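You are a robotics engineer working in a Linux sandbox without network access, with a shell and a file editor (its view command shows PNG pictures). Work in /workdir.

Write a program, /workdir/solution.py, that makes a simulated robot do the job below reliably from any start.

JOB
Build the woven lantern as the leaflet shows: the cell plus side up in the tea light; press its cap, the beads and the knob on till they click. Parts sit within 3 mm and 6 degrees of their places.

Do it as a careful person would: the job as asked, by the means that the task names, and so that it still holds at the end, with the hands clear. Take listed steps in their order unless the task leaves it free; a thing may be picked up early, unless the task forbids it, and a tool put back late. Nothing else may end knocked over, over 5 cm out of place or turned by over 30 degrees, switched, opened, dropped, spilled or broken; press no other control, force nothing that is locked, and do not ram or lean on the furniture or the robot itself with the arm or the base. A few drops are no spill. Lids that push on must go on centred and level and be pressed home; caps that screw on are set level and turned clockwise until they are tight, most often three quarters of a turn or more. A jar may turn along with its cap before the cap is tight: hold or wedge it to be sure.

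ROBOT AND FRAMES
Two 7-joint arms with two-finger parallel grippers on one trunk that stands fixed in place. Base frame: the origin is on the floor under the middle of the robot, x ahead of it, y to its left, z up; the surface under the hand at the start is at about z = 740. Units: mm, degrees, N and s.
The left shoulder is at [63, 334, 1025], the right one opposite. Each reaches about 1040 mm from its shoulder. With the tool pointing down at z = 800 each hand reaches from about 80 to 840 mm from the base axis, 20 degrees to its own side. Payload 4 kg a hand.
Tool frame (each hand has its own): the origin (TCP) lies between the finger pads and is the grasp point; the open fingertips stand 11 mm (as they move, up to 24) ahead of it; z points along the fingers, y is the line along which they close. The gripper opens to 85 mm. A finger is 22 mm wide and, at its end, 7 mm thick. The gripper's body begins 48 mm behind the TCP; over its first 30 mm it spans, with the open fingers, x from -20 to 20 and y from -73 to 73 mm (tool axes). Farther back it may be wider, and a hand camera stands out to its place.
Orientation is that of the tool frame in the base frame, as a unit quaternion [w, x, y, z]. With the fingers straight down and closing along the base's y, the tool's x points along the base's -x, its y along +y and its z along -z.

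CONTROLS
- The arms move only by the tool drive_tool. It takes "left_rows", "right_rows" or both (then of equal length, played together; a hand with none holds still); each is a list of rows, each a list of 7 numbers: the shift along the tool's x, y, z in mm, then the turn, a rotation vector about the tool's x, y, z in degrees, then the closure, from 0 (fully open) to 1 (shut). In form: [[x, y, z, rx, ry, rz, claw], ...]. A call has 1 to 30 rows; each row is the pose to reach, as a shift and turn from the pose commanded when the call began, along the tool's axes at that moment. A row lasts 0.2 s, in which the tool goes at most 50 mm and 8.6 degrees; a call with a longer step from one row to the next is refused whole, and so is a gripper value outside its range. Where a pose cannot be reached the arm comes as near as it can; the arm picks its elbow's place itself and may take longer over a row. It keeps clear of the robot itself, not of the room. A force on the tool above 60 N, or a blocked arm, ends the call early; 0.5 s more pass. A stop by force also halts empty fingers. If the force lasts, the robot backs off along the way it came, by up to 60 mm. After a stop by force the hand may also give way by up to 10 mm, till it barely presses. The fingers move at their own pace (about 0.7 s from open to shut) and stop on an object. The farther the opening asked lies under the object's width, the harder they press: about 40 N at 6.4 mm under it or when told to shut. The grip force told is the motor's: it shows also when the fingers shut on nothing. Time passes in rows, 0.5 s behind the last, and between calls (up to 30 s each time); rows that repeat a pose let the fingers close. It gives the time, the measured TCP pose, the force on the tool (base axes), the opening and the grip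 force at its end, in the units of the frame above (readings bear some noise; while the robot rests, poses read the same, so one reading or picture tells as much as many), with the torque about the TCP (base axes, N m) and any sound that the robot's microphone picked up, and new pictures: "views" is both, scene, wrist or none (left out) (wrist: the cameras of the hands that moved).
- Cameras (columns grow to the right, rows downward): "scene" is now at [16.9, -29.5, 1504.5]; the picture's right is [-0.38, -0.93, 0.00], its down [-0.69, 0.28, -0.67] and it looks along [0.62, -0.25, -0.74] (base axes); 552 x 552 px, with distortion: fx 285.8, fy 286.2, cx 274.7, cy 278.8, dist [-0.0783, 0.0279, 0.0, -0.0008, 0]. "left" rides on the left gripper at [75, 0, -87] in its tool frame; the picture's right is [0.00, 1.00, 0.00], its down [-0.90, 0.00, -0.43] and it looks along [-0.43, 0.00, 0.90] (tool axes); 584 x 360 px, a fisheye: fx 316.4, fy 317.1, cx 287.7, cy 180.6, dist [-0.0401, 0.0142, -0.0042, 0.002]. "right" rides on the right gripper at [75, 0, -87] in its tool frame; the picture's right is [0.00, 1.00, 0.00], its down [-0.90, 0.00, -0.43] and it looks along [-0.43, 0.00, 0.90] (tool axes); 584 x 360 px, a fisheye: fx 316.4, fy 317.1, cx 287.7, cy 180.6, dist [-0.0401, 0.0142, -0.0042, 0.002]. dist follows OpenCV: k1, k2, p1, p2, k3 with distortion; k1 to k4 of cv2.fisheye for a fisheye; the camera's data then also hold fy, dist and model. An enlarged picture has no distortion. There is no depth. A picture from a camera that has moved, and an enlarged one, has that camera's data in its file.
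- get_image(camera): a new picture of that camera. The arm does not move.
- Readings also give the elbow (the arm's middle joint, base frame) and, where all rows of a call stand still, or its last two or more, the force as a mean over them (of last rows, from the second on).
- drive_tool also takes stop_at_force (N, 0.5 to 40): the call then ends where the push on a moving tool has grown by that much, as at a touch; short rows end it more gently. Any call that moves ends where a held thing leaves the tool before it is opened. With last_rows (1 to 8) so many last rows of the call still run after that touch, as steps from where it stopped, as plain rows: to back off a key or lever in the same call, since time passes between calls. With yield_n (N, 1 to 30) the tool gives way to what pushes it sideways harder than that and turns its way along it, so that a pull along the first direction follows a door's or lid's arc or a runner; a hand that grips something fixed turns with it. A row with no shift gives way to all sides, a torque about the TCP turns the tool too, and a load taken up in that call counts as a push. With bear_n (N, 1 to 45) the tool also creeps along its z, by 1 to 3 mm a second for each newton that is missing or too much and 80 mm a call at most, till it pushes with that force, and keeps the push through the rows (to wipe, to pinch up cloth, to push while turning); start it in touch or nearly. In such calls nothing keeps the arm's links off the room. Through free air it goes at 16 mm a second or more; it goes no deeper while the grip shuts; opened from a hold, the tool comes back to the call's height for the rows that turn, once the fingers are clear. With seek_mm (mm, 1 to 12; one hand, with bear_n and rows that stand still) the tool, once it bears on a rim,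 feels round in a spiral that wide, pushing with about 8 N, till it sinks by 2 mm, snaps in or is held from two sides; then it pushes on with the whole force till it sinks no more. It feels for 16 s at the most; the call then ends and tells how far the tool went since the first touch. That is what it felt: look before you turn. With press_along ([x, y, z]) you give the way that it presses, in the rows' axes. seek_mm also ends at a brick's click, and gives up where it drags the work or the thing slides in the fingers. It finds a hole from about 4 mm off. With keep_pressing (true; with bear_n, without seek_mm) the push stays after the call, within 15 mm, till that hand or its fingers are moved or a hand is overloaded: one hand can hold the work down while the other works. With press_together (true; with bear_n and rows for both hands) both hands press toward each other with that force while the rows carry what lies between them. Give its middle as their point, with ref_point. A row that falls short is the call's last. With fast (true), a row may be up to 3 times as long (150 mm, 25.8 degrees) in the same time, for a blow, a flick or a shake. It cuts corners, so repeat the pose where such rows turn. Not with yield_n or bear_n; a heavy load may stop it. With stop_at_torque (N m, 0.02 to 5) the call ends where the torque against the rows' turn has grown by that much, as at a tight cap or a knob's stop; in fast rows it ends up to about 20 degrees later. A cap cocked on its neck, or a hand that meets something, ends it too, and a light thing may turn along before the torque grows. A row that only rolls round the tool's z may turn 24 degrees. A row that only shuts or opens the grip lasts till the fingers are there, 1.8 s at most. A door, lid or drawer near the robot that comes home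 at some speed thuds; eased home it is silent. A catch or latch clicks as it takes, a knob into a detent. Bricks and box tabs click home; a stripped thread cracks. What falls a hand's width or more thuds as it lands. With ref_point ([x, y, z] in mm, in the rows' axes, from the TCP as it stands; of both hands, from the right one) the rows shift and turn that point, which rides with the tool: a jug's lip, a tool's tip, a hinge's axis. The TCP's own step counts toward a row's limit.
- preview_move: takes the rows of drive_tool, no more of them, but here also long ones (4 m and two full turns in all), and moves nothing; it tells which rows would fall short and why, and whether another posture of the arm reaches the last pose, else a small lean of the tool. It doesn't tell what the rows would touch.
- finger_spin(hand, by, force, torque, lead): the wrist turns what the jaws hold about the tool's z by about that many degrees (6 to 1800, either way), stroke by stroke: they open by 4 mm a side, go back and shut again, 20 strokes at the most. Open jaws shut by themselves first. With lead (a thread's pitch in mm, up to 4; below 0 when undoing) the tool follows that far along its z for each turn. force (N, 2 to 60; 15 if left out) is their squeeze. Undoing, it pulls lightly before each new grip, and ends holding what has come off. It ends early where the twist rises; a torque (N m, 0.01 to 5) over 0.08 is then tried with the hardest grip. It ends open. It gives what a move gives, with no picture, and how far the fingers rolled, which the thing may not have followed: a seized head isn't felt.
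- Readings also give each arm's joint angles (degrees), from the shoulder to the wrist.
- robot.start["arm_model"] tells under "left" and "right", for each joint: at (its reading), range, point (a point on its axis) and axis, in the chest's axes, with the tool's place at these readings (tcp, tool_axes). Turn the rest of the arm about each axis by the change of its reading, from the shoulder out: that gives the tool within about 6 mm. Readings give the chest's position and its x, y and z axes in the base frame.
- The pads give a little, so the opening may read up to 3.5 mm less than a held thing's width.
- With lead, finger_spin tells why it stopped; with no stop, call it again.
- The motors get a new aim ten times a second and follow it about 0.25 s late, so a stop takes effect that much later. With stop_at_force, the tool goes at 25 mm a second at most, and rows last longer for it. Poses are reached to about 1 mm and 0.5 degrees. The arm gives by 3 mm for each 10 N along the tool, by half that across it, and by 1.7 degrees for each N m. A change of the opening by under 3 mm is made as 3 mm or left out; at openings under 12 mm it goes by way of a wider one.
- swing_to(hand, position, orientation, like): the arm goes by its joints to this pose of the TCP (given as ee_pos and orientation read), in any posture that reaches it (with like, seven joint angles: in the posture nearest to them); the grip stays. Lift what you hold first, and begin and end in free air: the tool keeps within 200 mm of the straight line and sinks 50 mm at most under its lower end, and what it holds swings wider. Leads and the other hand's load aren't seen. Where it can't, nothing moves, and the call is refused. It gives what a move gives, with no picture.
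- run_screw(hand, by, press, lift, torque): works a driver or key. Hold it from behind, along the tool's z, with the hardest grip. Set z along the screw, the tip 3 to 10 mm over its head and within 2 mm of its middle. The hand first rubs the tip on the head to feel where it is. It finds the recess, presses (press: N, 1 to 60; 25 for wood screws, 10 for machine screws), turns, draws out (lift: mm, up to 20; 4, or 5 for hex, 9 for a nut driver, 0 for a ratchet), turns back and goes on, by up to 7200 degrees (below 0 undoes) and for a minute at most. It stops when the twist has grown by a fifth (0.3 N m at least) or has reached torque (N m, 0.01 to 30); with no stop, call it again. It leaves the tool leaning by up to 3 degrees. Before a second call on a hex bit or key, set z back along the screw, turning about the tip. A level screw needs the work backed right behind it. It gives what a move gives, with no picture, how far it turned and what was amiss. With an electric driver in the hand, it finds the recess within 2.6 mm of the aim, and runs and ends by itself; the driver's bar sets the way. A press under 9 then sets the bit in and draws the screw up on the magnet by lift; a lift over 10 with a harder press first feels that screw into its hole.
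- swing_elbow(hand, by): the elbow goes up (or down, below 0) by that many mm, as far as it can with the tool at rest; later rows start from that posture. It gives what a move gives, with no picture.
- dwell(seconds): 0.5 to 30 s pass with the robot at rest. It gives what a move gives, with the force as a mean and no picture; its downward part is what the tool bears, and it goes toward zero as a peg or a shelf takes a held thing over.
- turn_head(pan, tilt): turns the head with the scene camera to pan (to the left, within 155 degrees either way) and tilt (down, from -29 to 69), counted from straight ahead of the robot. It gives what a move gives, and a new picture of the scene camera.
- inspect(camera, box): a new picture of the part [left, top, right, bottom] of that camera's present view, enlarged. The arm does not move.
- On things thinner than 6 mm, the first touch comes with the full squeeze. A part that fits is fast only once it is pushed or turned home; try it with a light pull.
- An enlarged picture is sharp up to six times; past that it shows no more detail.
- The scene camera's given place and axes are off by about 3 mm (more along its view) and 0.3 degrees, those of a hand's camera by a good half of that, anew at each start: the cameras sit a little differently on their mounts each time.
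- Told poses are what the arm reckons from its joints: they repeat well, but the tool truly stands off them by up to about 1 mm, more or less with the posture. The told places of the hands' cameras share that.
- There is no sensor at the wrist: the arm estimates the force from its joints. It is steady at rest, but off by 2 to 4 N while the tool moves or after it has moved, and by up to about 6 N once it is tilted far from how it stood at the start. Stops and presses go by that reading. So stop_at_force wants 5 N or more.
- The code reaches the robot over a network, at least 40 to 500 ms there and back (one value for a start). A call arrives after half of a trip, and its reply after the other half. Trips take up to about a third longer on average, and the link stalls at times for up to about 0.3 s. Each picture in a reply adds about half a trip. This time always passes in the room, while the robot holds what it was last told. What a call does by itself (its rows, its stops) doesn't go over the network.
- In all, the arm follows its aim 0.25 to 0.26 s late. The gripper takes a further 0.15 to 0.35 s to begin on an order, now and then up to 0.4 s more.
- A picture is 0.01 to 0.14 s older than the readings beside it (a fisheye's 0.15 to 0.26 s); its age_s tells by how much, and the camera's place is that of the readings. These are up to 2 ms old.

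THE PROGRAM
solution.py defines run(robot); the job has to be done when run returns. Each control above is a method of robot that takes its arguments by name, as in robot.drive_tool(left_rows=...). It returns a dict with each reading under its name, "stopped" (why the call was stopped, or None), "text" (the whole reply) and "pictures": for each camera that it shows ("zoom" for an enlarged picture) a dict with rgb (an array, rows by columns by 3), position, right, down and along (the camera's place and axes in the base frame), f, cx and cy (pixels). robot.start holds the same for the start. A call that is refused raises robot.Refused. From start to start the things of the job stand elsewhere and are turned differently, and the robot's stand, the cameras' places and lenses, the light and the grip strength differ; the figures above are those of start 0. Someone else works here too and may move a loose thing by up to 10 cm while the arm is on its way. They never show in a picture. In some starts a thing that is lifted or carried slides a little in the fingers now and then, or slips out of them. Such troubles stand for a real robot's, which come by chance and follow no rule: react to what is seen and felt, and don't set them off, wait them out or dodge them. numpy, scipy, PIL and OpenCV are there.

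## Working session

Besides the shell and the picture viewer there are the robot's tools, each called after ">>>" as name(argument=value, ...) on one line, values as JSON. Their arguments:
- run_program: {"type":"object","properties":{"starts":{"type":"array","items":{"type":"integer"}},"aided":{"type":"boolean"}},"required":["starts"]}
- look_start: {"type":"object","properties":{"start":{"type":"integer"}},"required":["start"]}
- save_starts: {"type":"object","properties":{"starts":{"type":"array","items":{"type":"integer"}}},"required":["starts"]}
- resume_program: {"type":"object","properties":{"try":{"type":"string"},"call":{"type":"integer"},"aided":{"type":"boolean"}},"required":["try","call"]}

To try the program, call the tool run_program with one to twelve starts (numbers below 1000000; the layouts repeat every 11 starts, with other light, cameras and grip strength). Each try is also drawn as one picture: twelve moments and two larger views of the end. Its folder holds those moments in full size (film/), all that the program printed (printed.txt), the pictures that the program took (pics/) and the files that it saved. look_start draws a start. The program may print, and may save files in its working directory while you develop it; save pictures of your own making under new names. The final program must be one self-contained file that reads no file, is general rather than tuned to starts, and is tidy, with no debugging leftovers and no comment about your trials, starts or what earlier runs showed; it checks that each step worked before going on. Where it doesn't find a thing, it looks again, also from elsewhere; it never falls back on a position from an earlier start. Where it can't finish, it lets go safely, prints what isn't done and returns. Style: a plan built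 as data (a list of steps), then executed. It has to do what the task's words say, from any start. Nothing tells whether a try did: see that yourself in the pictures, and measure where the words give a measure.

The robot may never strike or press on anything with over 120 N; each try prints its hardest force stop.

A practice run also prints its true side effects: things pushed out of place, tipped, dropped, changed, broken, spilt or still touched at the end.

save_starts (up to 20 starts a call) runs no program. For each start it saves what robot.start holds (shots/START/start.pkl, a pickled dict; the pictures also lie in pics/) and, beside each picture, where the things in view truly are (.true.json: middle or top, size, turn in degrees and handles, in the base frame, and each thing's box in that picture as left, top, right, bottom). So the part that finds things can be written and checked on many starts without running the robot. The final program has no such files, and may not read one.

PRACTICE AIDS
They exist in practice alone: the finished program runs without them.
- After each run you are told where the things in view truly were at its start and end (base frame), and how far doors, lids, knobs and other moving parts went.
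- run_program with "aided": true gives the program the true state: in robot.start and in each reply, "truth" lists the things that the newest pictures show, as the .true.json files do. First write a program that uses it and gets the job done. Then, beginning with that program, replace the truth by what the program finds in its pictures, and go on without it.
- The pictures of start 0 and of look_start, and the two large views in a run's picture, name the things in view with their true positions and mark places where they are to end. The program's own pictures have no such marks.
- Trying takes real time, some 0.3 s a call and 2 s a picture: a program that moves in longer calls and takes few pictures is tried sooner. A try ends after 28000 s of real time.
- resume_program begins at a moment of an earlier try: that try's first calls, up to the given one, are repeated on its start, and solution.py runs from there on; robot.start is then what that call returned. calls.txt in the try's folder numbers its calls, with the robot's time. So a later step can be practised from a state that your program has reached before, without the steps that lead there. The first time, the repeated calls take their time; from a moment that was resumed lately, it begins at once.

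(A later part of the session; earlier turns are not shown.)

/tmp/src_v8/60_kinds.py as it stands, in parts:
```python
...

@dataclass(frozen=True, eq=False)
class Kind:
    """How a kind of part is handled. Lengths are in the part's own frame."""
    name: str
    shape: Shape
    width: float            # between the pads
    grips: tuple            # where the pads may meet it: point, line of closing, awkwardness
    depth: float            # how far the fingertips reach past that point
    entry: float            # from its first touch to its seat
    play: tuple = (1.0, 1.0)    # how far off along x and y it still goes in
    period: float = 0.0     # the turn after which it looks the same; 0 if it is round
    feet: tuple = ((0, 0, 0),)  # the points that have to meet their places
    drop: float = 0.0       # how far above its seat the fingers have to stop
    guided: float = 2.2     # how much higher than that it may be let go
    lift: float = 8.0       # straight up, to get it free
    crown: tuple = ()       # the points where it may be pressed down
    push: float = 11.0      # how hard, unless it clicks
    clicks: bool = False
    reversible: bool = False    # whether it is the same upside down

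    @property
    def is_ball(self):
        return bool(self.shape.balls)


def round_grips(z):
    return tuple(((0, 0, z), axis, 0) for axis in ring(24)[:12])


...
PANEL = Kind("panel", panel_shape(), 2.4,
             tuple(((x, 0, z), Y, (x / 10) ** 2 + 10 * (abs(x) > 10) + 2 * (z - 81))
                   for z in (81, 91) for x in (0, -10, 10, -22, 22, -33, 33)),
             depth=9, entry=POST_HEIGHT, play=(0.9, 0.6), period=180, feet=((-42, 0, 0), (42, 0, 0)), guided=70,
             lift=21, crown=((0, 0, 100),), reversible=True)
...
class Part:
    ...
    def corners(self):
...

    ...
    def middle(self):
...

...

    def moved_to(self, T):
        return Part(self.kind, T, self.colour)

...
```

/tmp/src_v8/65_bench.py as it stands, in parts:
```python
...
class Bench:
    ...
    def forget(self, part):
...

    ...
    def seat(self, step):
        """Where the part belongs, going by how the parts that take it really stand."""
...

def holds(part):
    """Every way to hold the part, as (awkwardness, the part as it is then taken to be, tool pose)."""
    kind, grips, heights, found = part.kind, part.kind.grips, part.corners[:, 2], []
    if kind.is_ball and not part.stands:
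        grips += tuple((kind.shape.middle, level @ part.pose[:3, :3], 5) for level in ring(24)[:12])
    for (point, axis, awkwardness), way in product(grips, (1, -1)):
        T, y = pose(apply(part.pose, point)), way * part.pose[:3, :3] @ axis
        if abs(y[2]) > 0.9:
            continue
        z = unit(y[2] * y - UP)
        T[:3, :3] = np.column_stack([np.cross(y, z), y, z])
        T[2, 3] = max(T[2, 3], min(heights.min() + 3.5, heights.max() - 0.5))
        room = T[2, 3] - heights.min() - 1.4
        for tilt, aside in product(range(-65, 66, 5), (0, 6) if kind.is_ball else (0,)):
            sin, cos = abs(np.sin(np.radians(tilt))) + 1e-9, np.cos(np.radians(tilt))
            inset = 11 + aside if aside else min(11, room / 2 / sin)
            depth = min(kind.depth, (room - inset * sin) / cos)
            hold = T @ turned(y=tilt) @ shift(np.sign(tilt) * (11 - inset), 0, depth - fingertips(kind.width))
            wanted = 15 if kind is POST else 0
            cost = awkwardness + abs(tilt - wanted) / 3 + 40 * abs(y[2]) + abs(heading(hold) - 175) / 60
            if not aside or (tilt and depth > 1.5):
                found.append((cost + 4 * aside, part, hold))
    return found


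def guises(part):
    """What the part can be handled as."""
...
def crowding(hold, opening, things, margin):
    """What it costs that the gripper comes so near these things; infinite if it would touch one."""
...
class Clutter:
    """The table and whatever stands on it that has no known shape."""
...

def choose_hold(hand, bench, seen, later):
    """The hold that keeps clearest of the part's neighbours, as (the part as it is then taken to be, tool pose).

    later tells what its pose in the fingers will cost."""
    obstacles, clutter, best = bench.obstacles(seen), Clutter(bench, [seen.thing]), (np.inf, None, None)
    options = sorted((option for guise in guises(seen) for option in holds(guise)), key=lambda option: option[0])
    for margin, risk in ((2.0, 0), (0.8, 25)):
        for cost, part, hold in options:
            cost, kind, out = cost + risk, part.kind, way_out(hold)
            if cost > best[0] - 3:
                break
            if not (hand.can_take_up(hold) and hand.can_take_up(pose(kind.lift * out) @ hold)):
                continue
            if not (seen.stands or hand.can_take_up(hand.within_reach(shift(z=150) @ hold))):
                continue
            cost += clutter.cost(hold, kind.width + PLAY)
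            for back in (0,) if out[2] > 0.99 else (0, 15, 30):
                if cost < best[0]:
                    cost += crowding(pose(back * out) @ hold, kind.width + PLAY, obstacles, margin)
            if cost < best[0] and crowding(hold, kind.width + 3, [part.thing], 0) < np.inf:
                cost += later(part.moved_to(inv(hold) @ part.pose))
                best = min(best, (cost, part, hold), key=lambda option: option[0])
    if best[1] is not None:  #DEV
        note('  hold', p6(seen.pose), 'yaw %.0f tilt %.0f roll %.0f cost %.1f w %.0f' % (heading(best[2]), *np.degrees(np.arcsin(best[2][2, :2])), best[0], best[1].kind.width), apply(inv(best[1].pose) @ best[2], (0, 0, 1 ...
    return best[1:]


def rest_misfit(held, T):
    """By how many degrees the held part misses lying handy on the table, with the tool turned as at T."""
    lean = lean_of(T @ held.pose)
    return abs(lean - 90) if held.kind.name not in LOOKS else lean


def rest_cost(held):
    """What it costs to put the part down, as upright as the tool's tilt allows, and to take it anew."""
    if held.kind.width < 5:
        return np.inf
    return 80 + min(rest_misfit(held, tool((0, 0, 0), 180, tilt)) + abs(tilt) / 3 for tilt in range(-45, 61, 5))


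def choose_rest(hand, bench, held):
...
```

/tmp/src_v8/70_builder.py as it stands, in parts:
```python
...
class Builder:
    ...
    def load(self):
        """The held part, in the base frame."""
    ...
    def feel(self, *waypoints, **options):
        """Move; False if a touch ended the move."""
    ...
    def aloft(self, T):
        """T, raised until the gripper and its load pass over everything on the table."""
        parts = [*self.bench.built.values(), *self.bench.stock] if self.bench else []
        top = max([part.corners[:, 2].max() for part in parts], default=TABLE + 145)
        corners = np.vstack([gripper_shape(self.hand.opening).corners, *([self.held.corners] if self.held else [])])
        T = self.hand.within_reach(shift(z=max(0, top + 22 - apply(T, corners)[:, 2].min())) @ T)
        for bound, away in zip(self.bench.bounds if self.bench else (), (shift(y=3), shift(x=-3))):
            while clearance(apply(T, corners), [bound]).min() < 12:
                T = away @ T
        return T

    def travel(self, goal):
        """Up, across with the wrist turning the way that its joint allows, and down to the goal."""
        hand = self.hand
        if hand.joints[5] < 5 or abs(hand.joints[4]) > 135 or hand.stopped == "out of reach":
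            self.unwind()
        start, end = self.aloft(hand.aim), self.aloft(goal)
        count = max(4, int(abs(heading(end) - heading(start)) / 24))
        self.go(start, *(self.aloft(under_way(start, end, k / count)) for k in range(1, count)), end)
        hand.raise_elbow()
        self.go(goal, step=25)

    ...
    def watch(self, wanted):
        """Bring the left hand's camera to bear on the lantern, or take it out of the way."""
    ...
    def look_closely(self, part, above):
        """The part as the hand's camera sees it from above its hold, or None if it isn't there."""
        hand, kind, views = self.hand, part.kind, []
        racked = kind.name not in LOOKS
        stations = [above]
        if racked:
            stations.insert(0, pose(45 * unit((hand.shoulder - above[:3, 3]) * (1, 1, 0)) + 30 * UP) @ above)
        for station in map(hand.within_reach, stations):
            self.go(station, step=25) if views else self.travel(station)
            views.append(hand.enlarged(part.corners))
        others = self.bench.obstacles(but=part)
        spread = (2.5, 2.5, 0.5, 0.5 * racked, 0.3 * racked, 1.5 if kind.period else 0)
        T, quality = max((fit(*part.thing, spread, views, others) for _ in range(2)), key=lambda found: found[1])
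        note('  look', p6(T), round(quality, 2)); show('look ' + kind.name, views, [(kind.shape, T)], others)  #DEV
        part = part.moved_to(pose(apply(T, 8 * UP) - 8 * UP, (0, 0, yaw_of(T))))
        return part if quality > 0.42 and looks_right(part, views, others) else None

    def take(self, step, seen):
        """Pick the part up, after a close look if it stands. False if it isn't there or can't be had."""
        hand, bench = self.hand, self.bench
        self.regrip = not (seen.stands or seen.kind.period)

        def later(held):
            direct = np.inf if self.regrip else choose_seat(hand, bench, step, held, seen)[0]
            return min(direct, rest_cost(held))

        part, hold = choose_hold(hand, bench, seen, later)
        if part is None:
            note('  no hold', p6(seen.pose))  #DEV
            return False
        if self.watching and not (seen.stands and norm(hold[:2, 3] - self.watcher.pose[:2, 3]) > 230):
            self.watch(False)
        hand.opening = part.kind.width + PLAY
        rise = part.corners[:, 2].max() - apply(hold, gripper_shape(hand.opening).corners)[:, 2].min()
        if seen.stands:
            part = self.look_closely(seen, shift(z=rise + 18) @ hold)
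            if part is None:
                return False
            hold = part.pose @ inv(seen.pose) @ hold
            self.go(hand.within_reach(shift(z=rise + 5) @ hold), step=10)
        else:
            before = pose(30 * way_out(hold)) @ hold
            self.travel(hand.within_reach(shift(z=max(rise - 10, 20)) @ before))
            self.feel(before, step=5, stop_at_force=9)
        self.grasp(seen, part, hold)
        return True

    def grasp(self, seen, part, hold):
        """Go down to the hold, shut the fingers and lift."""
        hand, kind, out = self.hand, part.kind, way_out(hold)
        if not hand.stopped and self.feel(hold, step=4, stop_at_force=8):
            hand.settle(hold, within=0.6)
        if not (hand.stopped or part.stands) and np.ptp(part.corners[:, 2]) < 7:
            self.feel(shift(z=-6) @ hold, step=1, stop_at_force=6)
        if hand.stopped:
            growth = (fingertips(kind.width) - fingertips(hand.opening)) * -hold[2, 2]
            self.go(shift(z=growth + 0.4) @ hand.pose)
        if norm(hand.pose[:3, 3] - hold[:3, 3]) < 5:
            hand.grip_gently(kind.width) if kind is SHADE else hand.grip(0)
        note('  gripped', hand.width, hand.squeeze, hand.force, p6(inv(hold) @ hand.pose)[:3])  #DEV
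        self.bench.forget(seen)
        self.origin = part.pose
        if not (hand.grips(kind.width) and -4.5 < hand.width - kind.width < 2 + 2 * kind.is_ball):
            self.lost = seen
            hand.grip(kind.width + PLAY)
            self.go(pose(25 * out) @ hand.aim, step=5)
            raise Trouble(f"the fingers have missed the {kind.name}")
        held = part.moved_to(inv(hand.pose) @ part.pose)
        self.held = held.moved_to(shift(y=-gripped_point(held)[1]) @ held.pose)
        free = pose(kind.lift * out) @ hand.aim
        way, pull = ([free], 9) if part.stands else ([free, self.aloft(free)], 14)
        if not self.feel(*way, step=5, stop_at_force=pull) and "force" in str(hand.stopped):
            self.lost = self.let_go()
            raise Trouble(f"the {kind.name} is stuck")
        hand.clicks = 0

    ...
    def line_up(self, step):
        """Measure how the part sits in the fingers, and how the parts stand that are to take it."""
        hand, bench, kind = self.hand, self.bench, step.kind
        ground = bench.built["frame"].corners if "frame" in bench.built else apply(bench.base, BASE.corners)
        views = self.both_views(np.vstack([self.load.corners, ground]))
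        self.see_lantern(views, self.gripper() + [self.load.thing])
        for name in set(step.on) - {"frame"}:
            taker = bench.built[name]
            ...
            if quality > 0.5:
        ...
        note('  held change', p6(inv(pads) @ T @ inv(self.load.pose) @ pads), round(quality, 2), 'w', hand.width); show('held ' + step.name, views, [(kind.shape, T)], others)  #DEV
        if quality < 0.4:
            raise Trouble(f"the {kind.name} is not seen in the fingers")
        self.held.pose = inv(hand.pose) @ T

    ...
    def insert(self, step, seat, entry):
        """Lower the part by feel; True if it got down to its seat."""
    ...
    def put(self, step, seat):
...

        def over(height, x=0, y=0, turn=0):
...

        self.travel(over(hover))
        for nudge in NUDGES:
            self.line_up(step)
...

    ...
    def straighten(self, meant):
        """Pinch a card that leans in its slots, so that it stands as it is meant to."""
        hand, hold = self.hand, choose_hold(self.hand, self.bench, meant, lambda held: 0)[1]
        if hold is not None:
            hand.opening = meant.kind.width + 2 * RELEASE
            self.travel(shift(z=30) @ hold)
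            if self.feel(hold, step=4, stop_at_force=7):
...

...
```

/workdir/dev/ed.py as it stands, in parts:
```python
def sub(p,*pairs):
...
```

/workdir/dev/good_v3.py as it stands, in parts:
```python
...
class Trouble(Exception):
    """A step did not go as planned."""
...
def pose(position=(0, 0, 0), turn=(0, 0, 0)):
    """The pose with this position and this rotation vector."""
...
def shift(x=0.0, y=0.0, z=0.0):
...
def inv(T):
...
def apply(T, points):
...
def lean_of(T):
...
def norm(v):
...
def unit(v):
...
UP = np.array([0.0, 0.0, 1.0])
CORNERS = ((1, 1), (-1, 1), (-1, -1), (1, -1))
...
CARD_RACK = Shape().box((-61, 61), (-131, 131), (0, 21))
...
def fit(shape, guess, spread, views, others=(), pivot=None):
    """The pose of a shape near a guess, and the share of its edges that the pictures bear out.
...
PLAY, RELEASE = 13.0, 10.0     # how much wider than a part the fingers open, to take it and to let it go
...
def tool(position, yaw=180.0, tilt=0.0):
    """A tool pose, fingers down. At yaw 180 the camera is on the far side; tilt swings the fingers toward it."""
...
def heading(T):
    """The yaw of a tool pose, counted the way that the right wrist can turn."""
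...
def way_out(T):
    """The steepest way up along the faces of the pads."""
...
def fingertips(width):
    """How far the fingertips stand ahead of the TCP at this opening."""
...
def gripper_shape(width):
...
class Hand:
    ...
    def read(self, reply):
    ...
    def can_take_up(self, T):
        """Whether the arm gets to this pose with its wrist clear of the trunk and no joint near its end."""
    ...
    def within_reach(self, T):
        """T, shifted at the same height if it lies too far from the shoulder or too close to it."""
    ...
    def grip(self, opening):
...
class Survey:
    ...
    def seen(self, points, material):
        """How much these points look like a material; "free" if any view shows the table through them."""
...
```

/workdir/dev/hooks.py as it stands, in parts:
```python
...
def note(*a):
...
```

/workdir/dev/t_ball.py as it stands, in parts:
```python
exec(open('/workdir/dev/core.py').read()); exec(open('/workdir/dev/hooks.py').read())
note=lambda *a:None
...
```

```bash
cd /workdir && for x in "033_start31 190 196" "038_start58 153 159" "044_start106 41 47"; do set -- $x; echo == $1; awk -v a=$2 -v b=$3 '$1>=a+3 && $1<=b' runs/$1/moves.txt | cut -c1-150; awk -v a=$2 '$1>=a-3' runs/$1/log.txt | grep -m4 "look \[\|guesses\|examined" | cut -c1-200; done; sed -n 225,262p runs/047_start203/calls.txt | tr '\n' ';' | sed 's/ s drive_tool//g'; grep -h -A2 "STEP.*\(panel\|arch\)" runs/044_start62/log.txt | grep hold; awk '$1>=222 && $1<=232' runs/044_start62/moves.txt | cut -c1-170
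```

```text
== 033_start31
193 r 3 [-0.0, 0.0, -0.0, -0.0, 0.0, 0.0, 1.0] {} [715.0, -139.1, 858.2] [-1.0, 0.3, 1.3] 14.0 [20.5, 50.0, 4.9, 66.0, 1.0, 49.7, -18.0]
194 r 5 [4.66, 0.02, -17.39, -0.0, -0.0, 0.0, 1.0] {'stop_at_force': 9} [715.1, -139.3, 876.5] [1.2, -1.3, 0.0] 14.0 [20.5, 48.9, 4.9, 64.8, 1.0, 52.1
195 r 17 [-98.37, 322.38, -175.36, -0.08, -0.04, 0.31, 1.0] {} [653.7, -281.6, 1020.1] [-0.4, -1.1, 0.1] 0.0 [7.1, 29.7, 3.4, 73.4, -0.9, 61.9, -3.6]
196 r 3 [0.0, 0.0, 0.0, -0.0, 0.0, -0.0, 1.0] {} [654.0, -282.0, 1020.3] [-0.2, -0.8, 0.0] 0.0 [7.2, 29.8, 3.5, 73.1, -0.8, 62.1, -3.7]
 190  347   look [ 717.91 -139.18  757.81    0.25   -0.07    0.39] 0.8
 217  392   guesses 1 [(0.78, 778.0, -246.0, 746.0), (0.66, 741.0, -239.0, 746.0), (0.55, 718.0, -139.0, 807.0), (0.54, 736.0, -222.0, 800.0), (0.5, 815.0, -255.0, 747.0), (0.48, 774.0, -229.0, 791.0)
 226  421   examined [ 769.9 -244.6  746.7] lean 90 q 0.84
 231  446   look [ 772.04 -193.82  757.46   -0.15   -0.13   -0.02] 0.76
== 038_start58
156 r 3 [0.0, 0.0, 0.0, 0.0, 0.0, 0.0, 1.0] {} [714.3, -139.7, 857.9] [1.0, 0.6, -0.1] 14.0 [20.7, 50.0, 5.4, 66.1, 0.3, 49.8, -17.2]
157 r 5 [4.65, 0.01, -17.39, -0.0, 0.0, -0.0, 1.0] {'stop_at_force': 9} [714.3, -139.5, 876.3] [1.2, 0.9, -1.0] 14.0 [20.7, 48.8, 5.4, 64.9, 0.3, 52.1
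158 r 17 [-100.54, 321.66, -175.76, -0.2, -0.02, 0.43, 1.0] {} [652.4, -281.6, 1020.5] [2.2, 1.0, -0.2] 0.0 [7.7, 29.6, 4.3, 73.5, -1.3, 61.9, -3.5]
159 r 3 [0.0, 0.0, 0.0, -0.0, -0.0, 0.0, 1.0] {} [652.4, -281.4, 1020.3] [1.9, 0.2, 0.0] 0.0 [7.7, 29.7, 4.3, 73.4, -1.2, 62.1, -3.6]
 153  257   look [ 717.64 -139.05  757.87    0.16   -0.07    0.58] 0.77
 180  296   guesses 1 [(0.83, 676.0, -290.0, 748.0), (0.62, 678.0, -331.0, 761.0), (0.56, 700.0, -365.0, 830.0), (0.55, 718.0, -139.0, 807.0), (0.51, 659.0, -383.0, 846.0), (0.47, 706.0, -407.0, 841.0
 190  323   examined [ 676.4 -300.   756.6] lean 78 q 0.75
== 044_start106
44 r 3 [0.0, 0.0, -0.0, -0.0, -0.0, -0.0, 1.0] {} [455.7, -594.8, 766.5] [1.7, -0.4, 0.6] 37.6 [-42.2, 44.6, -13.1, 100.0, 15.9, 37.0, 20.2]
45 r 3 [-0.0, 0.02, -8.0, 0.0, 0.0, 0.0, 1.0] {'stop_at_force': 9} [456.0, -594.9, 774.1] [0.8, 0.5, -1.3] 37.6 [-42.4, 43.8, -13.4, 99.8, 15.7, 38.0,
46 r 13 [169.52, -176.42, -152.46, -0.14, 0.02, -0.05, 1.0] {} [525.3, -521.2, 925.8] [0.6, 1.4, -0.1] 0.0 [-33.6, 33.7, -18.5, 85.0, 11.8, 63.1, 12.9
47 r 3 [0.0, 0.0, 0.0, -0.0, -0.0, -0.0, 1.0] {} [525.2, -521.3, 925.8] [0.7, 0.0, 0.4] 0.0 [-33.6, 33.6, -18.5, 85.1, 11.8, 63.0, 12.9]
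  41   77   look [ 455.79 -594.64  740.42    0.      0.      0.  ] 0.91
  68  113   guesses 1 [(0.92, 472.0, -533.0, 749.0), (0.55, 456.0, -595.0, 746.0), (0.18, 698.0, -644.0, 778.0), (0.17, 884.0, -446.0, 841.0), (0.16, 887.0, -508.0, 844.0), (0.12, 880.0, -467.0, 856.0
  78  141   examined [ 472.1 -535.   745. ] lean 2 q 0.59
  81  168   look [ 472.53 -534.41  740.12    0.      0.      0.02] 0.91
225 378.4;226 383.0;227 383.2 s inspect;228 383.4 s inspect;229 387.7;230 388.8;231 390.4;232 392.2;233 392.4 s inspect;234 392.6 s inspect;235 396.0;236 397.0;237 397.2 s inspect;238 398.7;239 398.9 s inspect;240 400.9;241 403.5;242 405.2;243 407.0;244 408.5;245 409.8;246 412.6;247 413.6;248 418.9;249 420.0;250 420.1 s get_image;251 422.1;252 422.2 s get_image;253 424.1;254 424.3 s get_image;255 426.8;256 427.0 s get_image;257 428.9;258 429.1 s get_image;259 431.0;260 431.1 s get_image;261 433.6;262 433.8 s get_image; 214  353   hold [ 618.5  -628.7   745.09    0.      0.     90.  ] yaw 90 tilt 0 roll 0 cost 7.4 w 2 [ 0.  0. 81.]
 242  397   hold [ 664.5  -628.7   745.09    0.      0.     90.  ] yaw 90 tilt 0 roll 0 cost 5.2 w 2 [ 0.  0. 81.]
 266  435   hold [ 710.5  -628.7   745.09    0.      0.     90.  ] yaw 270 tilt -5 roll 0 cost 6.5 w 2 [ 0.  0. 81.]
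 290  474   hold [ 756.5  -628.7   745.09    0.      0.     90.  ] yaw 90 tilt 30 roll 0 cost 18.4 w 2 [ 0.  0. 81.]
 439  709   hold [ 526.5  -628.7   752.09    0.      0.     90.  ] yaw 90 tilt 0 roll 0 cost 1.5 w 3 [ 0.  0. 38.]
 475  759   hold [ 572.5  -628.7   752.09    0.      0.     90.  ] yaw 90 tilt 0 roll 0 cost 9.3 w 3 [-19.   0.  35.]
222 r 3 [0.0, 0.0, 0.0, 0.0, 0.0, -0.0, 1.0] {} [616.2, -628.5, 841.3] [1.4, -0.2, -1.2] 2.4 [-20.3, 54.5, 18.8, 59.2, -16.2, 68.4, -52.6]
223 r 6 [-0.0, 0.01, -21.0, -0.0, -0.0, 0.0, 1.0] {'stop_at_force': 9} [616.0, -628.6, 863.1] [-0.4, -1.0, -1.2] 2.4 [-20.3, 53.2, 19.0, 57.7, -15.9, 71.1, -52.9]
224 r 13 [-210.0, -54.89, -141.91, 0.02, 0.1, 0.59, 1.0] {} [671.1, -417.5, 1005.0] [0.0, -1.6, -2.6] 2.4 [-1.3, 46.5, 19.7, 44.6, -14.1, 90.8, -75.6]
225 r 3 [0.35, -0.15, 27.73, 0.06, 0.06, 0.01, 1.0] {} [670.8, -419.1, 976.7] [0.3, -2.0, 0.0] 2.4 [-0.9, 46.8, 19.6, 49.2, -14.1, 85.9, -74.9]
228 r 4 [-1.48, 0.73, 9.96, 0.32, 0.68, 0.16, 1.0] {} [670.1, -417.0, 967.2] [-1.2, -0.8, -1.0] 2.4 [0.2, 46.4, 19.9, 51.9, -13.5, 83.2, -75.2]
229 r 4 [0.1, -0.13, 0.13, 0.04, -0.08, 0.07, 1.0] {} [670.3, -417.3, 966.6] [0.3, -1.5, -0.9] 2.4 [0.2, 46.5, 19.9, 51.9, -13.5, 83.1, -75.2]
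230 r 4 [-0.01, -0.05, -0.11, 0.04, -0.08, 0.07, 1.0] {} [670.5, -417.5, 966.8] [0.0, -2.2, -0.8] 2.4 [0.1, 46.2, 19.8, 52.5, -13.7, 82.5, -75.0]
231 r 4 [-0.09, 0.03, -0.03, -0.16, -0.01, 0.07, 1.0] {} [670.6, -417.3, 967.0] [0.7, -0.6, -0.7] 2.4 [0.1, 46.2, 19.8, 52.5, -13.7, 82.5, -75.0]
232 r 4 [-0.01, 0.07, 0.05, -0.16, -0.01, 0.07, 1.0] {} [670.4, -417.5, 966.5] [-0.3, -2.4, -2.3] 2.4 [0.1, 46.6, 20.0, 51.7, -13.6, 83.3, -75.7]
```

```bash
cd /workdir && for d in runs/033_* runs/038_* runs/044_*; do python3 - $d <<'P'
import sys,re
d=sys.argv[1]; out=[]; step=''; first=False
for l in open(d+'/log.txt'):
    if ' STEP ' in l: step=l.split(' STEP ')[1].strip()
    if 'gripped' in l: first=True; g=l.split('gripped')[1].split()
    if 'held change' in l and first and ('panel' in step or 'arch' in step):
        first=False; v=l.split('[')[1].split(']')[0].split(); out.append('%5.1f(%s,%s)'%(float(v[2]),g[0],g[1]))
print(d[5:].ljust(13),*out)
P
done; awk '$1>=262 && $1<=272' runs/038_start60/moves.txt | cut -c1-140;  awk '$1>=220 && $1<=228 || $1>=246 && $1<=254' runs/044_start*102/moves.txt | cut -c1-140
```

```text
033_start26  
033_start27  
033_start28  
033_start29     0.3(2.5,26.7)   1.0(2.5,27.3)  -0.1(2.5,27.0)  -0.2(2.5,26.5)  -0.6(2.8,28.3)  -0.1(2.8,29.0)
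033_start30     0.4(2.3,25.0)  -0.4(2.3,24.5)   0.6(2.3,25.3)  -0.0(2.3,25.4)  -0.3(3.1,26.7)   0.2(2.7,26.3)
033_start31     0.9(2.4,22.4)   0.7(2.4,22.1)  -0.4(2.4,22.2)   0.4(2.4,21.9)   0.4(2.8,23.8)  -0.2(2.8,23.4)
033_start32     0.3(2.3,35.6)   1.3(2.3,36.1)  -0.1(2.3,35.7)   0.1(2.3,35.8)  -0.3(2.8,37.2)  -0.2(2.8,36.9)
033_start33    -0.1(2.3,36.3)   0.0(2.3,35.8)   0.2(2.3,36.0)   0.5(2.3,36.0)  -0.9(2.7,37.1)  -1.2(3.0,37.4)
033_start34  
033_start35     0.2(2.4,30.9)  -0.2(2.4,29.5)  -0.0(2.4,29.8)  -0.3(2.4,29.8)   0.1(2.9,31.3)   0.3(2.9,31.4)
033_start36     0.7(2.4,26.3)   0.8(2.4,26.3)   0.4(2.4,25.8)  -0.5(2.4,26.1)   0.1(3.2,27.4)  -0.8(2.8,27.4)
038_start51     1.2(2.5,30.1)   0.3(2.5,30.0)  -0.5(2.5,30.0)   1.1(2.5,29.8)   0.3(2.8,31.6)  -0.2(2.8,31.5)
038_start57    -0.4(2.2,33.7)   0.2(2.2,33.8)   0.1(2.2,34.3)   0.8(2.2,34.0)   0.6(3.0,35.4)  -0.2(3.0,35.5)
038_start58  
038_start59     0.2(2.3,33.6)  -0.2(2.3,33.8)  -0.2(2.3,34.0)  -0.5(2.3,33.9)  -0.8(2.7,35.5)   0.3(2.7,35.1)
038_start60     0.4(2.4,22.3)  -0.2(2.4,22.4)  12.4(2.4,22.4)  -0.5(2.4,21.9)
038_start61    -0.1(2.3,27.0)   0.1(2.3,27.5)  -0.5(2.3,27.9)  -0.3(2.3,27.2)  -0.6(2.7,28.4)  -0.1(2.7,28.8)
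038_start62  
044_start102   -0.2(2.3,23.3)   0.8(2.3,23.8)   0.6(2.3,24.1)  -0.5(2.3,24.5)  -1.8(2.8,25.1)   0.1(2.8,25.1)
044_start106   -0.5(2.3,31.8)   0.1(2.3,31.9)  -0.1(2.3,31.9)   3.8(2.3,31.8)  -0.4(2.9,32.9)   0.2(2.9,33.0)
044_start144    0.3(2.4,25.0)   0.2(2.8,24.6)   0.5(2.4,25.2)  -1.3(2.4,25.2)  -0.4(2.8,25.9)  -0.9(2.8,26.5)
044_start147   -0.0(2.3,24.3)   6.7(2.3,24.1)   0.1(2.3,23.6)  -0.3(2.3,24.2)   2.0(2.7,25.6)   0.4(2.7,25.9)
044_start157    0.6(2.4,24.0)   1.3(2.4,23.8)   0.4(2.4,24.5)   0.5(2.4,23.5)   0.0(2.9,25.6)   0.2(2.9,25.4)
044_start169    0.4(2.4,29.0)   0.3(2.4,29.0)  -0.2(2.4,28.9)  -0.9(2.4,29.2)  -0.9(2.8,30.0)   0.3(2.8,29.8)
044_start62     1.0(2.4,19.8)   0.7(2.4,20.1)  -0.2(2.4,20.0)   0.7(2.4,20.1)  -0.3(2.8,21.3)  -0.4(2.8,21.8)
263 r 3 [-1.39, 1.42, 12.67, -0.02, -0.04, -0.12, 0.82] {} [708.6, -625.1, 874.9] [-0.4, 1.3, 1.5] 15.0 [-19.6, 66.8, 15.7, 24.7, -9.8, 87.0
264 r 8 [-1.91, 0.08, 23.97, -0.03, -0.04, -0.03, 0.82] {'stop_at_force': 8} [708.2, -625.5, 851.0] [0.5, -0.6, 2.0] 15.0 [-19.3, 67.2, 15.6
265 r 3 [0.0, 0.0, -0.0, -0.0, -0.0, -0.0, 1.0] {} [708.4, -625.6, 851.2] [0.8, -0.5, 2.2] 2.4 [-19.3, 67.2, 15.6, 28.4, -9.8, 83.0, -63.8]
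266 r 6 [1.86, -0.02, -20.92, 0.0, 0.0, -0.0, 1.0] {'stop_at_force': 9} [708.3, -625.5, 872.4] [-0.6, -0.2, 0.4] 2.4 [-19.6, 66.7, 15.6, 25.
267 r 17 [-242.02, 85.69, -164.43, 8.05, -0.09, -90.06, 1.0] {} [622.5, -370.7, 1015.0] [0.6, 1.0, 0.6] 2.4 [-6.9, 33.0, -4.2, 67.1, 1.9, 75
268 r 3 [-2.56, -0.21, 27.43, -0.05, 0.07, -0.02, 1.0] {} [622.3, -370.6, 987.8] [-0.4, -0.2, 2.5] 2.4 [-6.9, 33.8, -4.1, 70.8, 1.9, 70.6, 3
271 r 6 [0.28, -0.06, -1.14, -0.53, -0.33, 0.04, 1.0] {} [622.7, -370.6, 988.5] [0.4, 1.1, 0.6] 2.4 [-6.5, 34.0, -3.9, 70.3, 2.3, 71.1, 3.0]
272 r 7 [-0.66, -0.05, 7.97, 0.0, -0.0, 0.0, 1.0] {'stop_at_force': 6} [623.9, -370.7, 984.7] [-0.2, 0.9, 0.7] 2.4 [-6.5, 34.3, -3.9, 70.5, 
220 r 4 [0.41, -0.06, -0.05, 0.0, 0.13, 0.02, 0.82] {} [615.8, -627.9, 840.4] [0.8, -1.1, -0.7] 15.2 [-26.0, 54.1, 5.7, 58.7, -5.3, 67.5, -5
221 r 3 [0.0, -0.0, 0.0, -0.0, 0.0, 0.0, 1.0] {} [616.3, -628.0, 840.4] [1.7, -0.8, -0.5] 2.3 [-26.0, 54.1, 5.7, 58.7, -5.3, 67.4, -58.6]
222 r 6 [-0.06, -0.04, -21.0, -0.0, -0.0, 0.0, 1.0] {'stop_at_force': 9} [616.2, -628.0, 861.7] [1.1, -0.2, -2.2] 2.3 [-25.9, 52.9, 5.9, 57.
223 r 13 [-208.44, -54.43, -141.24, 0.16, -0.04, 0.7, 1.0] {} [670.6, -420.0, 1003.0] [1.4, 0.2, -1.4] 2.3 [-5.9, 45.9, 7.4, 45.1, -5.5, 89.
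224 r 3 [0.12, 0.14, 27.2, 0.07, 0.0, 0.09, 1.0] {} [670.6, -419.9, 976.1] [0.3, -0.5, 0.1] 2.3 [-5.7, 46.2, 7.5, 49.4, -5.6, 84.6, -79.1]
227 r 4 [-0.96, -0.96, 11.15, -0.12, 0.4, 0.13, 1.0] {} [671.7, -418.3, 965.3] [0.4, 1.6, -0.8] 2.3 [-5.1, 46.7, 7.8, 50.4, -5.4, 83.3, -79.
228 r 4 [0.27, 0.07, 0.11, 0.09, -0.07, -0.09, 1.0] {} [672.1, -418.8, 964.8] [0.6, 0.4, -0.3] 2.3 [-5.2, 46.8, 7.8, 50.2, -5.4, 83.4, -79.9
246 r 10 [0.02, -0.05, 33.23, -0.0, -0.06, -0.06, 0.82] {'stop_at_force': 8} [662.8, -627.8, 841.1] [2.1, 0.8, 0.5] 14.7 [-23.8, 60.7, 7.6, 
247 r 3 [0.0, 0.0, 0.0, 0.0, 0.0, 0.0, 1.0] {} [662.7, -628.2, 841.2] [3.3, 1.0, -0.1] 2.3 [-24.1, 60.7, 7.3, 44.1, -6.8, 75.3, -60.3]
248 r 6 [0.01, -0.02, -21.0, -0.0, 0.0, 0.0, 1.0] {'stop_at_force': 9} [662.2, -628.2, 862.9] [1.1, 0.5, -1.4] 2.3 [-24.1, 59.7, 7.5, 42.3, 
249 r 17 [-163.66, 37.22, -141.88, 0.06, -0.23, -89.66, 1.0] {} [624.8, -464.1, 1005.0] [0.9, -1.6, -0.9] 2.3 [-18.3, 40.2, -10.6, 56.3, 6.6
250 r 3 [-0.09, 0.22, 27.79, -0.03, 0.0, 0.03, 1.0] {} [624.7, -464.4, 977.3] [1.0, 0.6, -1.1] 2.3 [-18.4, 40.9, -10.4, 60.1, 6.7, 79.6, 9.2
253 r 4 [1.58, -0.76, 10.39, -0.3, 0.03, -0.11, 1.0] {} [626.3, -463.6, 966.3] [0.7, -0.4, -0.4] 2.3 [-18.3, 41.5, -10.3, 61.1, 6.8, 78.1, 9
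254 r 4 [-0.04, 0.01, -0.11, -0.14, 0.04, -0.05, 1.0] {} [626.0, -463.9, 966.1] [0.8, 0.1, 0.6] 2.3 [-18.0, 41.6, -10.1, 61.0, 7.1, 78.2, 8.
```

```bash
cd /workdir && cat > solution.py <<'E'
def run(robot):
    def go(rows, **k):
        r = robot.drive_tool(right_rows=rows, **k)
        print(r['time'], r['right_ee_pos'], r['right_contact_force'], r['right_width'], r['right_gripper_force'], r['stopped'])
    def truth():
        t = robot.get_image(camera='right')['truth']; t = t['things'] if isinstance(t, dict) else t
        print('   ', [(x['centre'], x['tilt']) for x in t if 'blue woven' in x['name']])
    s = robot.start; print(s['right_ee_pos'], s['right_width'], s['right_gripper_force'], s['right_contact_force']); truth()
    for k in range(3):
        go([[0, 0, -4 * i, 0, 0, 0, 1] for i in (1, 2, 3, 3)], stop_at_force=9); truth()
        go([[0, 0, 4 * i, 0, 0, 0, 1] for i in (1, 2, 3, 3)], stop_at_force=9)
    go([[0, 0, -4.2 * i, 0, 0, 0, 1] for i in (1, 2, 3, 4, 5, 5)], stop_at_force=9); truth()
    go([[0, 0, -35 * i, 0, 0, 0, 1] for i in (1, 2, 3, 4, 4, 4, 4)]); truth()
E
```

```text
(no output)
```

>>> resume_program(try="047_start200", call=246, aided=true)

```text
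start 200: the program ran to its end; ended at 409 s after 14 calls; force stops 0; side effects: none; picture: runs/048_start200/film.png
truly, at the start (base frame, mm): tea light body middle [484.0, -157.0, 747.0], turned 40.0 degrees; coin cell middle [520.0, -227.0, 756.0], turned -90.0 degrees; paper shade middle [426.0, -375.0, 775.0], turned 24.0 degrees; grooved post middle [718.0, -141.0, 812.0], turned -90.0 degrees; grooved post middle [772.0, -141.0, 812.0], turned -90.0 degrees; grooved post middle [718.0, -195.0, 812.0], turned -90.0 degrees; grooved post middle [772.0, -195.0, 812.0], turned -90.0 degrees; red woven panel middle [616.0, -627.0, 795.0], turned -90.0 degrees; blue woven panel middle [662.0, -628.0, 795.0], turned -90.0 degrees; red woven panel middle [754.0, -627.0, 795.0], turned -90.0 degrees; blue woven panel middle [708.0, -627.0, 795.0], turned -90.0 degrees; top frame middle [777.0, -398.0, 744.0], turned -87.0 degrees; red card arch middle [525.0, -627.0, 774.0], turned -90.0 degrees; blue card arch middle [571.0, -627.0, 778.0], turned -90.0 degrees; flame cap middle [642.0, -211.0, 755.0], turned 73.0 degrees; gold bead middle [466.0, -277.0, 749.0], turned -25.0 degrees
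truly, at the end (base frame, mm): tea light body middle [625.0, -418.0, 773.0], turned 42.0 degrees; coin cell middle [626.0, -418.0, 778.0], turned -90.0 degrees; paper shade middle [626.0, -418.0, 801.0], turned 25.0 degrees; grooved post middle [580.0, -464.0, 820.0], turned -90.0 degrees; grooved post middle [580.0, -371.0, 820.0], turned 180.0 degrees; grooved post middle [672.0, -464.0, 820.0], turned -91.0 degrees; grooved post middle [672.0, -372.0, 820.0], turned -90.0 degrees; red woven panel middle [672.0, -418.0, 816.0], turned -90.0 degrees; blue woven panel middle [618.0, -629.0, 781.0], turned -90.0 degrees; red woven panel middle [754.0, -627.0, 795.0], turned -90.0 degrees; blue woven panel middle [708.0, -627.0, 795.0], turned -90.0 degrees; top frame middle [777.0, -398.0, 744.0], turned -87.0 degrees; red card arch middle [525.0, -627.0, 774.0], turned -90.0 degrees; blue card arch middle [570.0, -627.0, 779.0], turned -90.0 degrees; gold bead middle [466.0, -277.0, 749.0], turned -25.0 degrees; gold bead middle [592.0, -280.0, 749.0], turned 78.0 degrees
[662.7, -628.0, 841.5] 2.4 29.7 [1.2, -0.4, 0.8]
    [([663.0, -627.0, 795.0], 0), ([708.0, -627.0, 795.0], 1)]
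398.0 [663.0, -627.8, 854.0] [0.1, -0.3, 1.5] 2.4 30.2 None
    [([663.0, -628.0, 807.0], 0), ([708.0, -627.0, 795.0], 1)]
399.5 [663.0, -627.8, 841.5] [1.3, -0.3, 1.4] 2.4 29.7 None
400.9 [662.9, -627.8, 854.1] [0.6, -0.3, -0.7] 2.4 30.0 None
    [([663.0, -628.0, 807.0], 0), ([708.0, -627.0, 795.0], 1)]
402.5 [662.9, -627.6, 841.7] [0.6, 0.2, 1.0] 2.4 30.1 None
403.9 [663.0, -627.4, 853.7] [0.1, 0.5, -0.5] 2.4 30.3 None
    [([663.0, -627.0, 807.0], 0), ([708.0, -627.0, 795.0], 1)]
405.4 [662.8, -627.4, 841.5] [0.2, -0.9, 1.3] 2.4 30.0 None
407.2 [663.3, -627.7, 862.7] [0.0, 0.3, 0.4] 2.4 29.8 None
    [([663.0, -627.0, 816.0], 0), ([708.0, -627.0, 795.0], 1)]
409.0 [662.9, -627.7, 988.2] [-0.4, 0.4, 0.9] 0.0 29.3 stopped in row 4 (right hand): the held thing left the tool; the commanded pose is now the measured one
    [([618.0, -629.0, 781.0], 68), ([708.0, -627.0, 795.0], 1)]
```

```bash
cd /workdir && cp dev/good_v3.py solution.py && cat dev/ed.py && cat > /tmp/e1.py <<'E'
import sys; sys.path.insert(0,'/workdir/dev')
from ed import sub
B='/workdir/src/65_bench.py'; U='/workdir/src/70_builder.py'; K='/workdir/src/60_kinds.py'
sub(K,'for z in (81, 91) for x in','for z in (81, 91, 97) for x in')
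sub(K,'''        return bool(self.shape.balls)
''','''        return bool(self.shape.balls)

    @property
    def is_card(self):
        return self.width < 5
''')
sub(B,'''def holds(part):
    """Every way to hold the part, as (awkwardness, the part as it is then taken to be, tool pose)."""
''','''@dataclass
class Hold:
    awkwardness: float
    part: Part              # as it is then taken to be
    pose: np.ndarray        # of the tool
    opening: float          # of the fingers, before they shut


def holds(part):
    """Every way to hold the part with the pads flat on its sides."""
''')
sub(B,'''                found.append((cost + 4 * aside, part, hold))
    return found
''','''                found.append(Hold(cost + 4 * aside, part, hold, kind.width + PLAY))
    return found + (scoops(part) if kind.is_card and not part.stands else [])


def scoops(card):
    """Holds for a fallen card: one finger gets under a free edge, and the card swings into line as it is lifted."""
    kind, tip, found = card.kind, fingertips(card.kind.width), []
    for (point, _, awkwardness), yaw, turn in product(kind.grips, (0, 180), range(-45, 46, 15)):
        in_line = tool(point, yaw, turn) @ shift(z=9 - tip)
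        outline = apply(inv(in_line), kind.shape.points)
        edge, up = outline[np.abs(outline[:, 0]) < 11, 2].min(), np.sign((card.pose @ in_line)[2, 1])
        for pitch in range(0, 51, 5):
            gape = (tip - edge) * np.tan(np.radians(pitch))
            hold = card.pose @ in_line @ pose(edge * UP, (up * pitch, 0, 0)) @ shift(0, up * gape / 2, -edge)
            found.append(Hold(45 + awkwardness + abs(turn) / 3 + pitch / 2, card.moved_to(hold @ inv(in_line)), hold,
                              kind.width + gape + 7))
    return found
''')
a=open(B).read(); i=a.index('def choose_hold'); j=a.index('def rest_misfit')
a=a[:i]+'''def choose_hold(hand, bench, seen, later):
    """The hold that keeps clearest of the part's neighbours, or None. later tells what it will cost at the seat."""
    obstacles, clutter, best = bench.obstacles(seen), Clutter(bench, [seen.thing]), (np.inf, None)
    options = sorted((hold for guise in guises(seen) for hold in holds(guise)), key=lambda hold: hold.awkwardness)
    for margin, risk in ((2.0, 0), (0.8, 25)):
        for hold in options:
            cost, part, T, out = hold.awkwardness + risk, hold.part, hold.pose, way_out(hold.pose)
            if cost > best[0] - 3:
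                break
            if not (hand.can_take_up(T) and hand.can_take_up(pose(part.kind.lift * out) @ T)):
                continue
            if not (seen.stands or hand.can_take_up(hand.within_reach(shift(z=150) @ T))):
                continue
            cost += clutter.cost(T, hold.opening)
            for back in (0,) if out[2] > 0.99 else (0, 15, 30):
                if cost < best[0]:
                    cost += crowding(pose(back * out) @ T, hold.opening, obstacles, margin)
            if cost < best[0] and crowding(T, part.kind.width + 3, [part.thing], 0) < np.inf:
                cost += later(part.moved_to(inv(T) @ part.pose))
                best = min(best, (cost, hold), key=lambda option: option[0])
    if best[1] is not None:  #DEV
        note('  hold', p6(seen.pose), 'yaw %.0f tilt %.0f roll %.0f cost %.1f w %.0f' % (heading(best[1].pose), *np.degrees(np.arcsin(best[1].pose[2, :2])), best[0], best[1].opening), apply(inv(best[1].part.pose) @ best[1].pose, (0, 0, 15)).round(), 'in plane %.0f' % (180 - lean_of(inv(best[1].part.pose) @ best[1].pose)))  #DEV
    return best[1]


def wanted_shove(bench, card):
    """Where to press on a fallen card, and by which steps to slide that point so that an edge comes free.

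    A card that leans has its foot pushed in. One that lies flat goes part way over the left edge of its rack."""
    normal, rack = card.face, dict(bench.fixtures)[CARD_RACK]
    if normal[2] > 0.99:
        left = rack[:3, 0] * np.sign(rack[1, 0])
        corner = max(card.corners, key=lambda point: point[1] - point[0])
        aside = min(86 - (corner - rack[:3, 3]) @ left, 52 - (card.middle - rack[:3, 3]) @ left)
        nearer = max(0, card.middle[0] - rack[0, 3] - 90)
        return card.middle, [aside * left - (nearer, 0, 0)]
    uphill, inward = unit(UP - normal[2] * normal), unit(normal * (-1, -1, 0))
    if normal[2] > 0.7:
        return card.middle - 33 * uphill, [28 * inward]
    return card.middle - 25 * uphill, [5 * uphill, 5 * uphill + (75 * normal[2] - 14) * inward]


def choose_shove(hand, bench, card):
    """The tool pose whose shut fingertips touch a fallen card for a shove, or None; and the shove's steps."""
    point, steps = wanted_shove(bench, card)
    obstacles, best = bench.obstacles(card), (np.inf, None)
    for yaw, tilt in product(range(90, 271, 30), range(-30, 46, 15)):
        T = tool(point, yaw, tilt) @ shift(z=-fingertips(0))
        heights = (apply(T, [(11 * i, 7 * j, fingertips(0)) for i, j in CORNERS]) - point) @ card.face
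        T = pose((card.kind.width / 2 - heights.min()) * card.face) @ T
        way = [pose(step) @ T for step in (12 * card.face, 0 * UP, *steps)]
        if all(hand.can_take_up(U) and hand.can_take_up(shift(z=40) @ U) for U in way):
            cost = np.ptp(heights) + crowding(way[0], 0, [card.thing], 2)
            cost += abs(tilt) / 4 + max(crowding(U, 0, obstacles, 0.8) for U in way)
            best = min(best, (cost, T), key=lambda option: option[0])
    if best[1] is not None:  #DEV
        note('  shove', point.round(), np.round(steps).tolist(), 'yaw %.0f tilt %.0f cost %.1f' % (heading(best[1]), np.degrees(np.arcsin(best[1][2, 0])), best[0]))  #DEV
    return best[1], steps


'''+a[j:]
open(B,'w').write(a)
sub(B,'if held.kind.width < 5:','if held.kind.is_card:')
sub(K,'''    def moved_to(self, T):''','''    @property
    def face(self):
        """The normal of a fallen card's upper face."""
        return self.pose[:3, 1] * np.sign(self.pose[2, 1])

    def moved_to(self, T):''')
a=open(U).read(); i=a.index('        part, hold = choose_hold(hand, bench, seen, later)'); j=a.index('        if not hand.stopped and self.feel(hold, step=4, stop_at_force=8):')
a=a[:i]+'''        choice = choose_hold(hand, bench, seen, later)
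        if choice is None:
            note('  no hold', p6(seen.pose))  #DEV
            if seen.kind is PANEL and seen.middle[2] > bench.table + 6 and not seen.stands:
                self.shove(seen)
            return False
        part, hold = choice.part, choice.pose
        if self.watching and not (seen.stands and norm(hold[:2, 3] - self.watcher.pose[:2, 3]) > 230):
            self.watch(False)
        hand.opening = choice.opening
        rise = part.corners[:, 2].max() - apply(hold, gripper_shape(hand.opening).corners)[:, 2].min()
        if seen.stands:
            part = self.look_closely(seen, shift(z=rise + 18) @ hold)
            if part is None:
                return False
            hold = part.pose @ inv(seen.pose) @ hold
            self.go(hand.within_reach(shift(z=rise + 5) @ hold), step=10)
        else:
            before = pose(30 * way_out(hold)) @ hold
            self.travel(hand.within_reach(shift(z=max(rise - 10, 20)) @ before))
            self.feel(before, step=5, stop_at_force=9)
        self.grasp(seen, part, hold)
        return True

    def shove(self, card):
        """Press the fingertips on a fallen card and slide it, if there is room for that."""
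        hand = self.hand
        touch, steps = choose_shove(hand, self.bench, card)
        if touch is not None:
            self.watch(False)
            hand.opening, before = 0, pose(12 * card.face) @ touch
            self.travel(shift(z=30) @ before)
            self.bench.forget(card)
            self.lost = card
            self.feel(before, pose(-3 * card.face) @ touch, step=2, stop_at_force=6)
            pressed = pose(-2.5 * bool(hand.stopped) * card.face) @ hand.aim
            self.feel(pressed, *(pose(step) @ pressed for step in steps), step=3, stop_at_force=22)
            note('  shoved', (hand.pose - touch)[:3, 3].round(1), hand.force)  #DEV
            self.go(pose(12 * card.face) @ hand.pose, step=3)
            raise Trouble(f"the {card.kind.name} had to be shoved to where it can be gripped")

    def grasp(self, seen, part, hold):
        """Go down to the hold, shut the fingers and lift."""
        hand, kind, out = self.hand, part.kind, way_out(hold)
        opening, most = hand.opening, max(kind.width + 2 + 2 * kind.is_ball, hand.opening - PLAY + 9 * kind.is_card)
'''+a[j:]
open(U,'w').write(a)
sub(U,'-4.5 < hand.width - kind.width < 2 + 2 * kind.is_ball):','kind.width - 4.5 < hand.width < most):')
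sub(U,'''            hand.grip(kind.width + PLAY)
            self.go(pose(25''','''            hand.grip(opening)
            self.go(pose(25''')
sub(U,'''        hand, hold = self.hand, choose_hold(self.hand, self.bench, meant, lambda held: 0)[1]
        if hold is not None:
            hand.opening = meant.kind.width + 2 * RELEASE
''','''        hand = self.hand
        if choice := choose_hold(hand, self.bench, meant, lambda held: 0):
            hold, hand.opening = choice.pose, meant.kind.width + 2 * RELEASE
''')
sub(U,'''                         key=lambda found: found[1])
        note('  held change\'''','''                         key=lambda found: found[1])
        for sunk in np.arange(6, fingertips(hand.width) - self.held.corners[:, 2].min(), 6)[:4]:
            lower = pose(-sunk * way_out(hand.pose)) @ self.load.pose
            U, other = fit(kind.shape, lower, spreads[1], views, others, pads)
            if other > quality + 0.06:
                T, quality = U, other
        note('  held change\'''')
sub(U,'''        if quality < 0.4:
            raise Trouble(f"the {kind.name} is not seen in the fingers")''','''        if quality < (0.55 if kind.is_card else 0.4):
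            raise Trouble(f"the {kind.name} is not seen in the fingers")''')
sub(U,'''        self.travel(over(hover))
        for nudge''','''        if kind.is_card:
            self.travel(self.aloft(over(hover)))
            self.line_up(step)
            self.go(over(hover), step=10)
        else:
            self.travel(over(hover))
        for nudge''')
sub(U,'''        T = self.hand.within_reach(shift(z=max(0, top + 22 - apply''','''        room = 30 if self.held and self.held.kind is PANEL else 22
        T = self.hand.within_reach(shift(z=max(0, top + room - apply''')
E
python3 /tmp/e1.py; grep -n "most" src/70_builder.py; grep STEP runs/044_start62/log.txt | tr '\n' ';'
```

```text
def sub(p,*pairs):
    s=open(p).read()
    for a,b in zip(pairs[::2],pairs[1::2]):
        if isinstance(a,tuple):
            i=s.index(a[0]); j=s.index(a[1],i) if a[1] else len(s); s=s[:i]+b+s[j:]
        else:
            assert a in s,a; s=s.replace(a,b)
    open(p,'w').write(s)
287:        opening, most = hand.opening, max(kind.width + 2 + 2 * kind.is_ball, hand.opening - PLAY + 9 * kind.is_card)
300:        if not (hand.grips(kind.width) and kind.width - 4.5 < hand.width < most):
  40   64 STEP tea light;  58   99 STEP cell;  81  136 STEP cap; 106  178 STEP shade; 126  213 STEP far right post; 147  246 STEP near right post; 168  281 STEP far left post; 190  315 STEP near left post; 214  353 STEP far panel; 242  397 STEP right panel; 266  435 STEP left panel; 290  474 STEP near panel; 319  519 STEP frame; 339  550 STEP bead on the far right post; 362  587 STEP bead on the near right post; 387  625 STEP bead on the far left post; 411  662 STEP bead on the near left post; 439  709 STEP red arch; 475  759 STEP blue arch; 500  796 STEP knob;
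```

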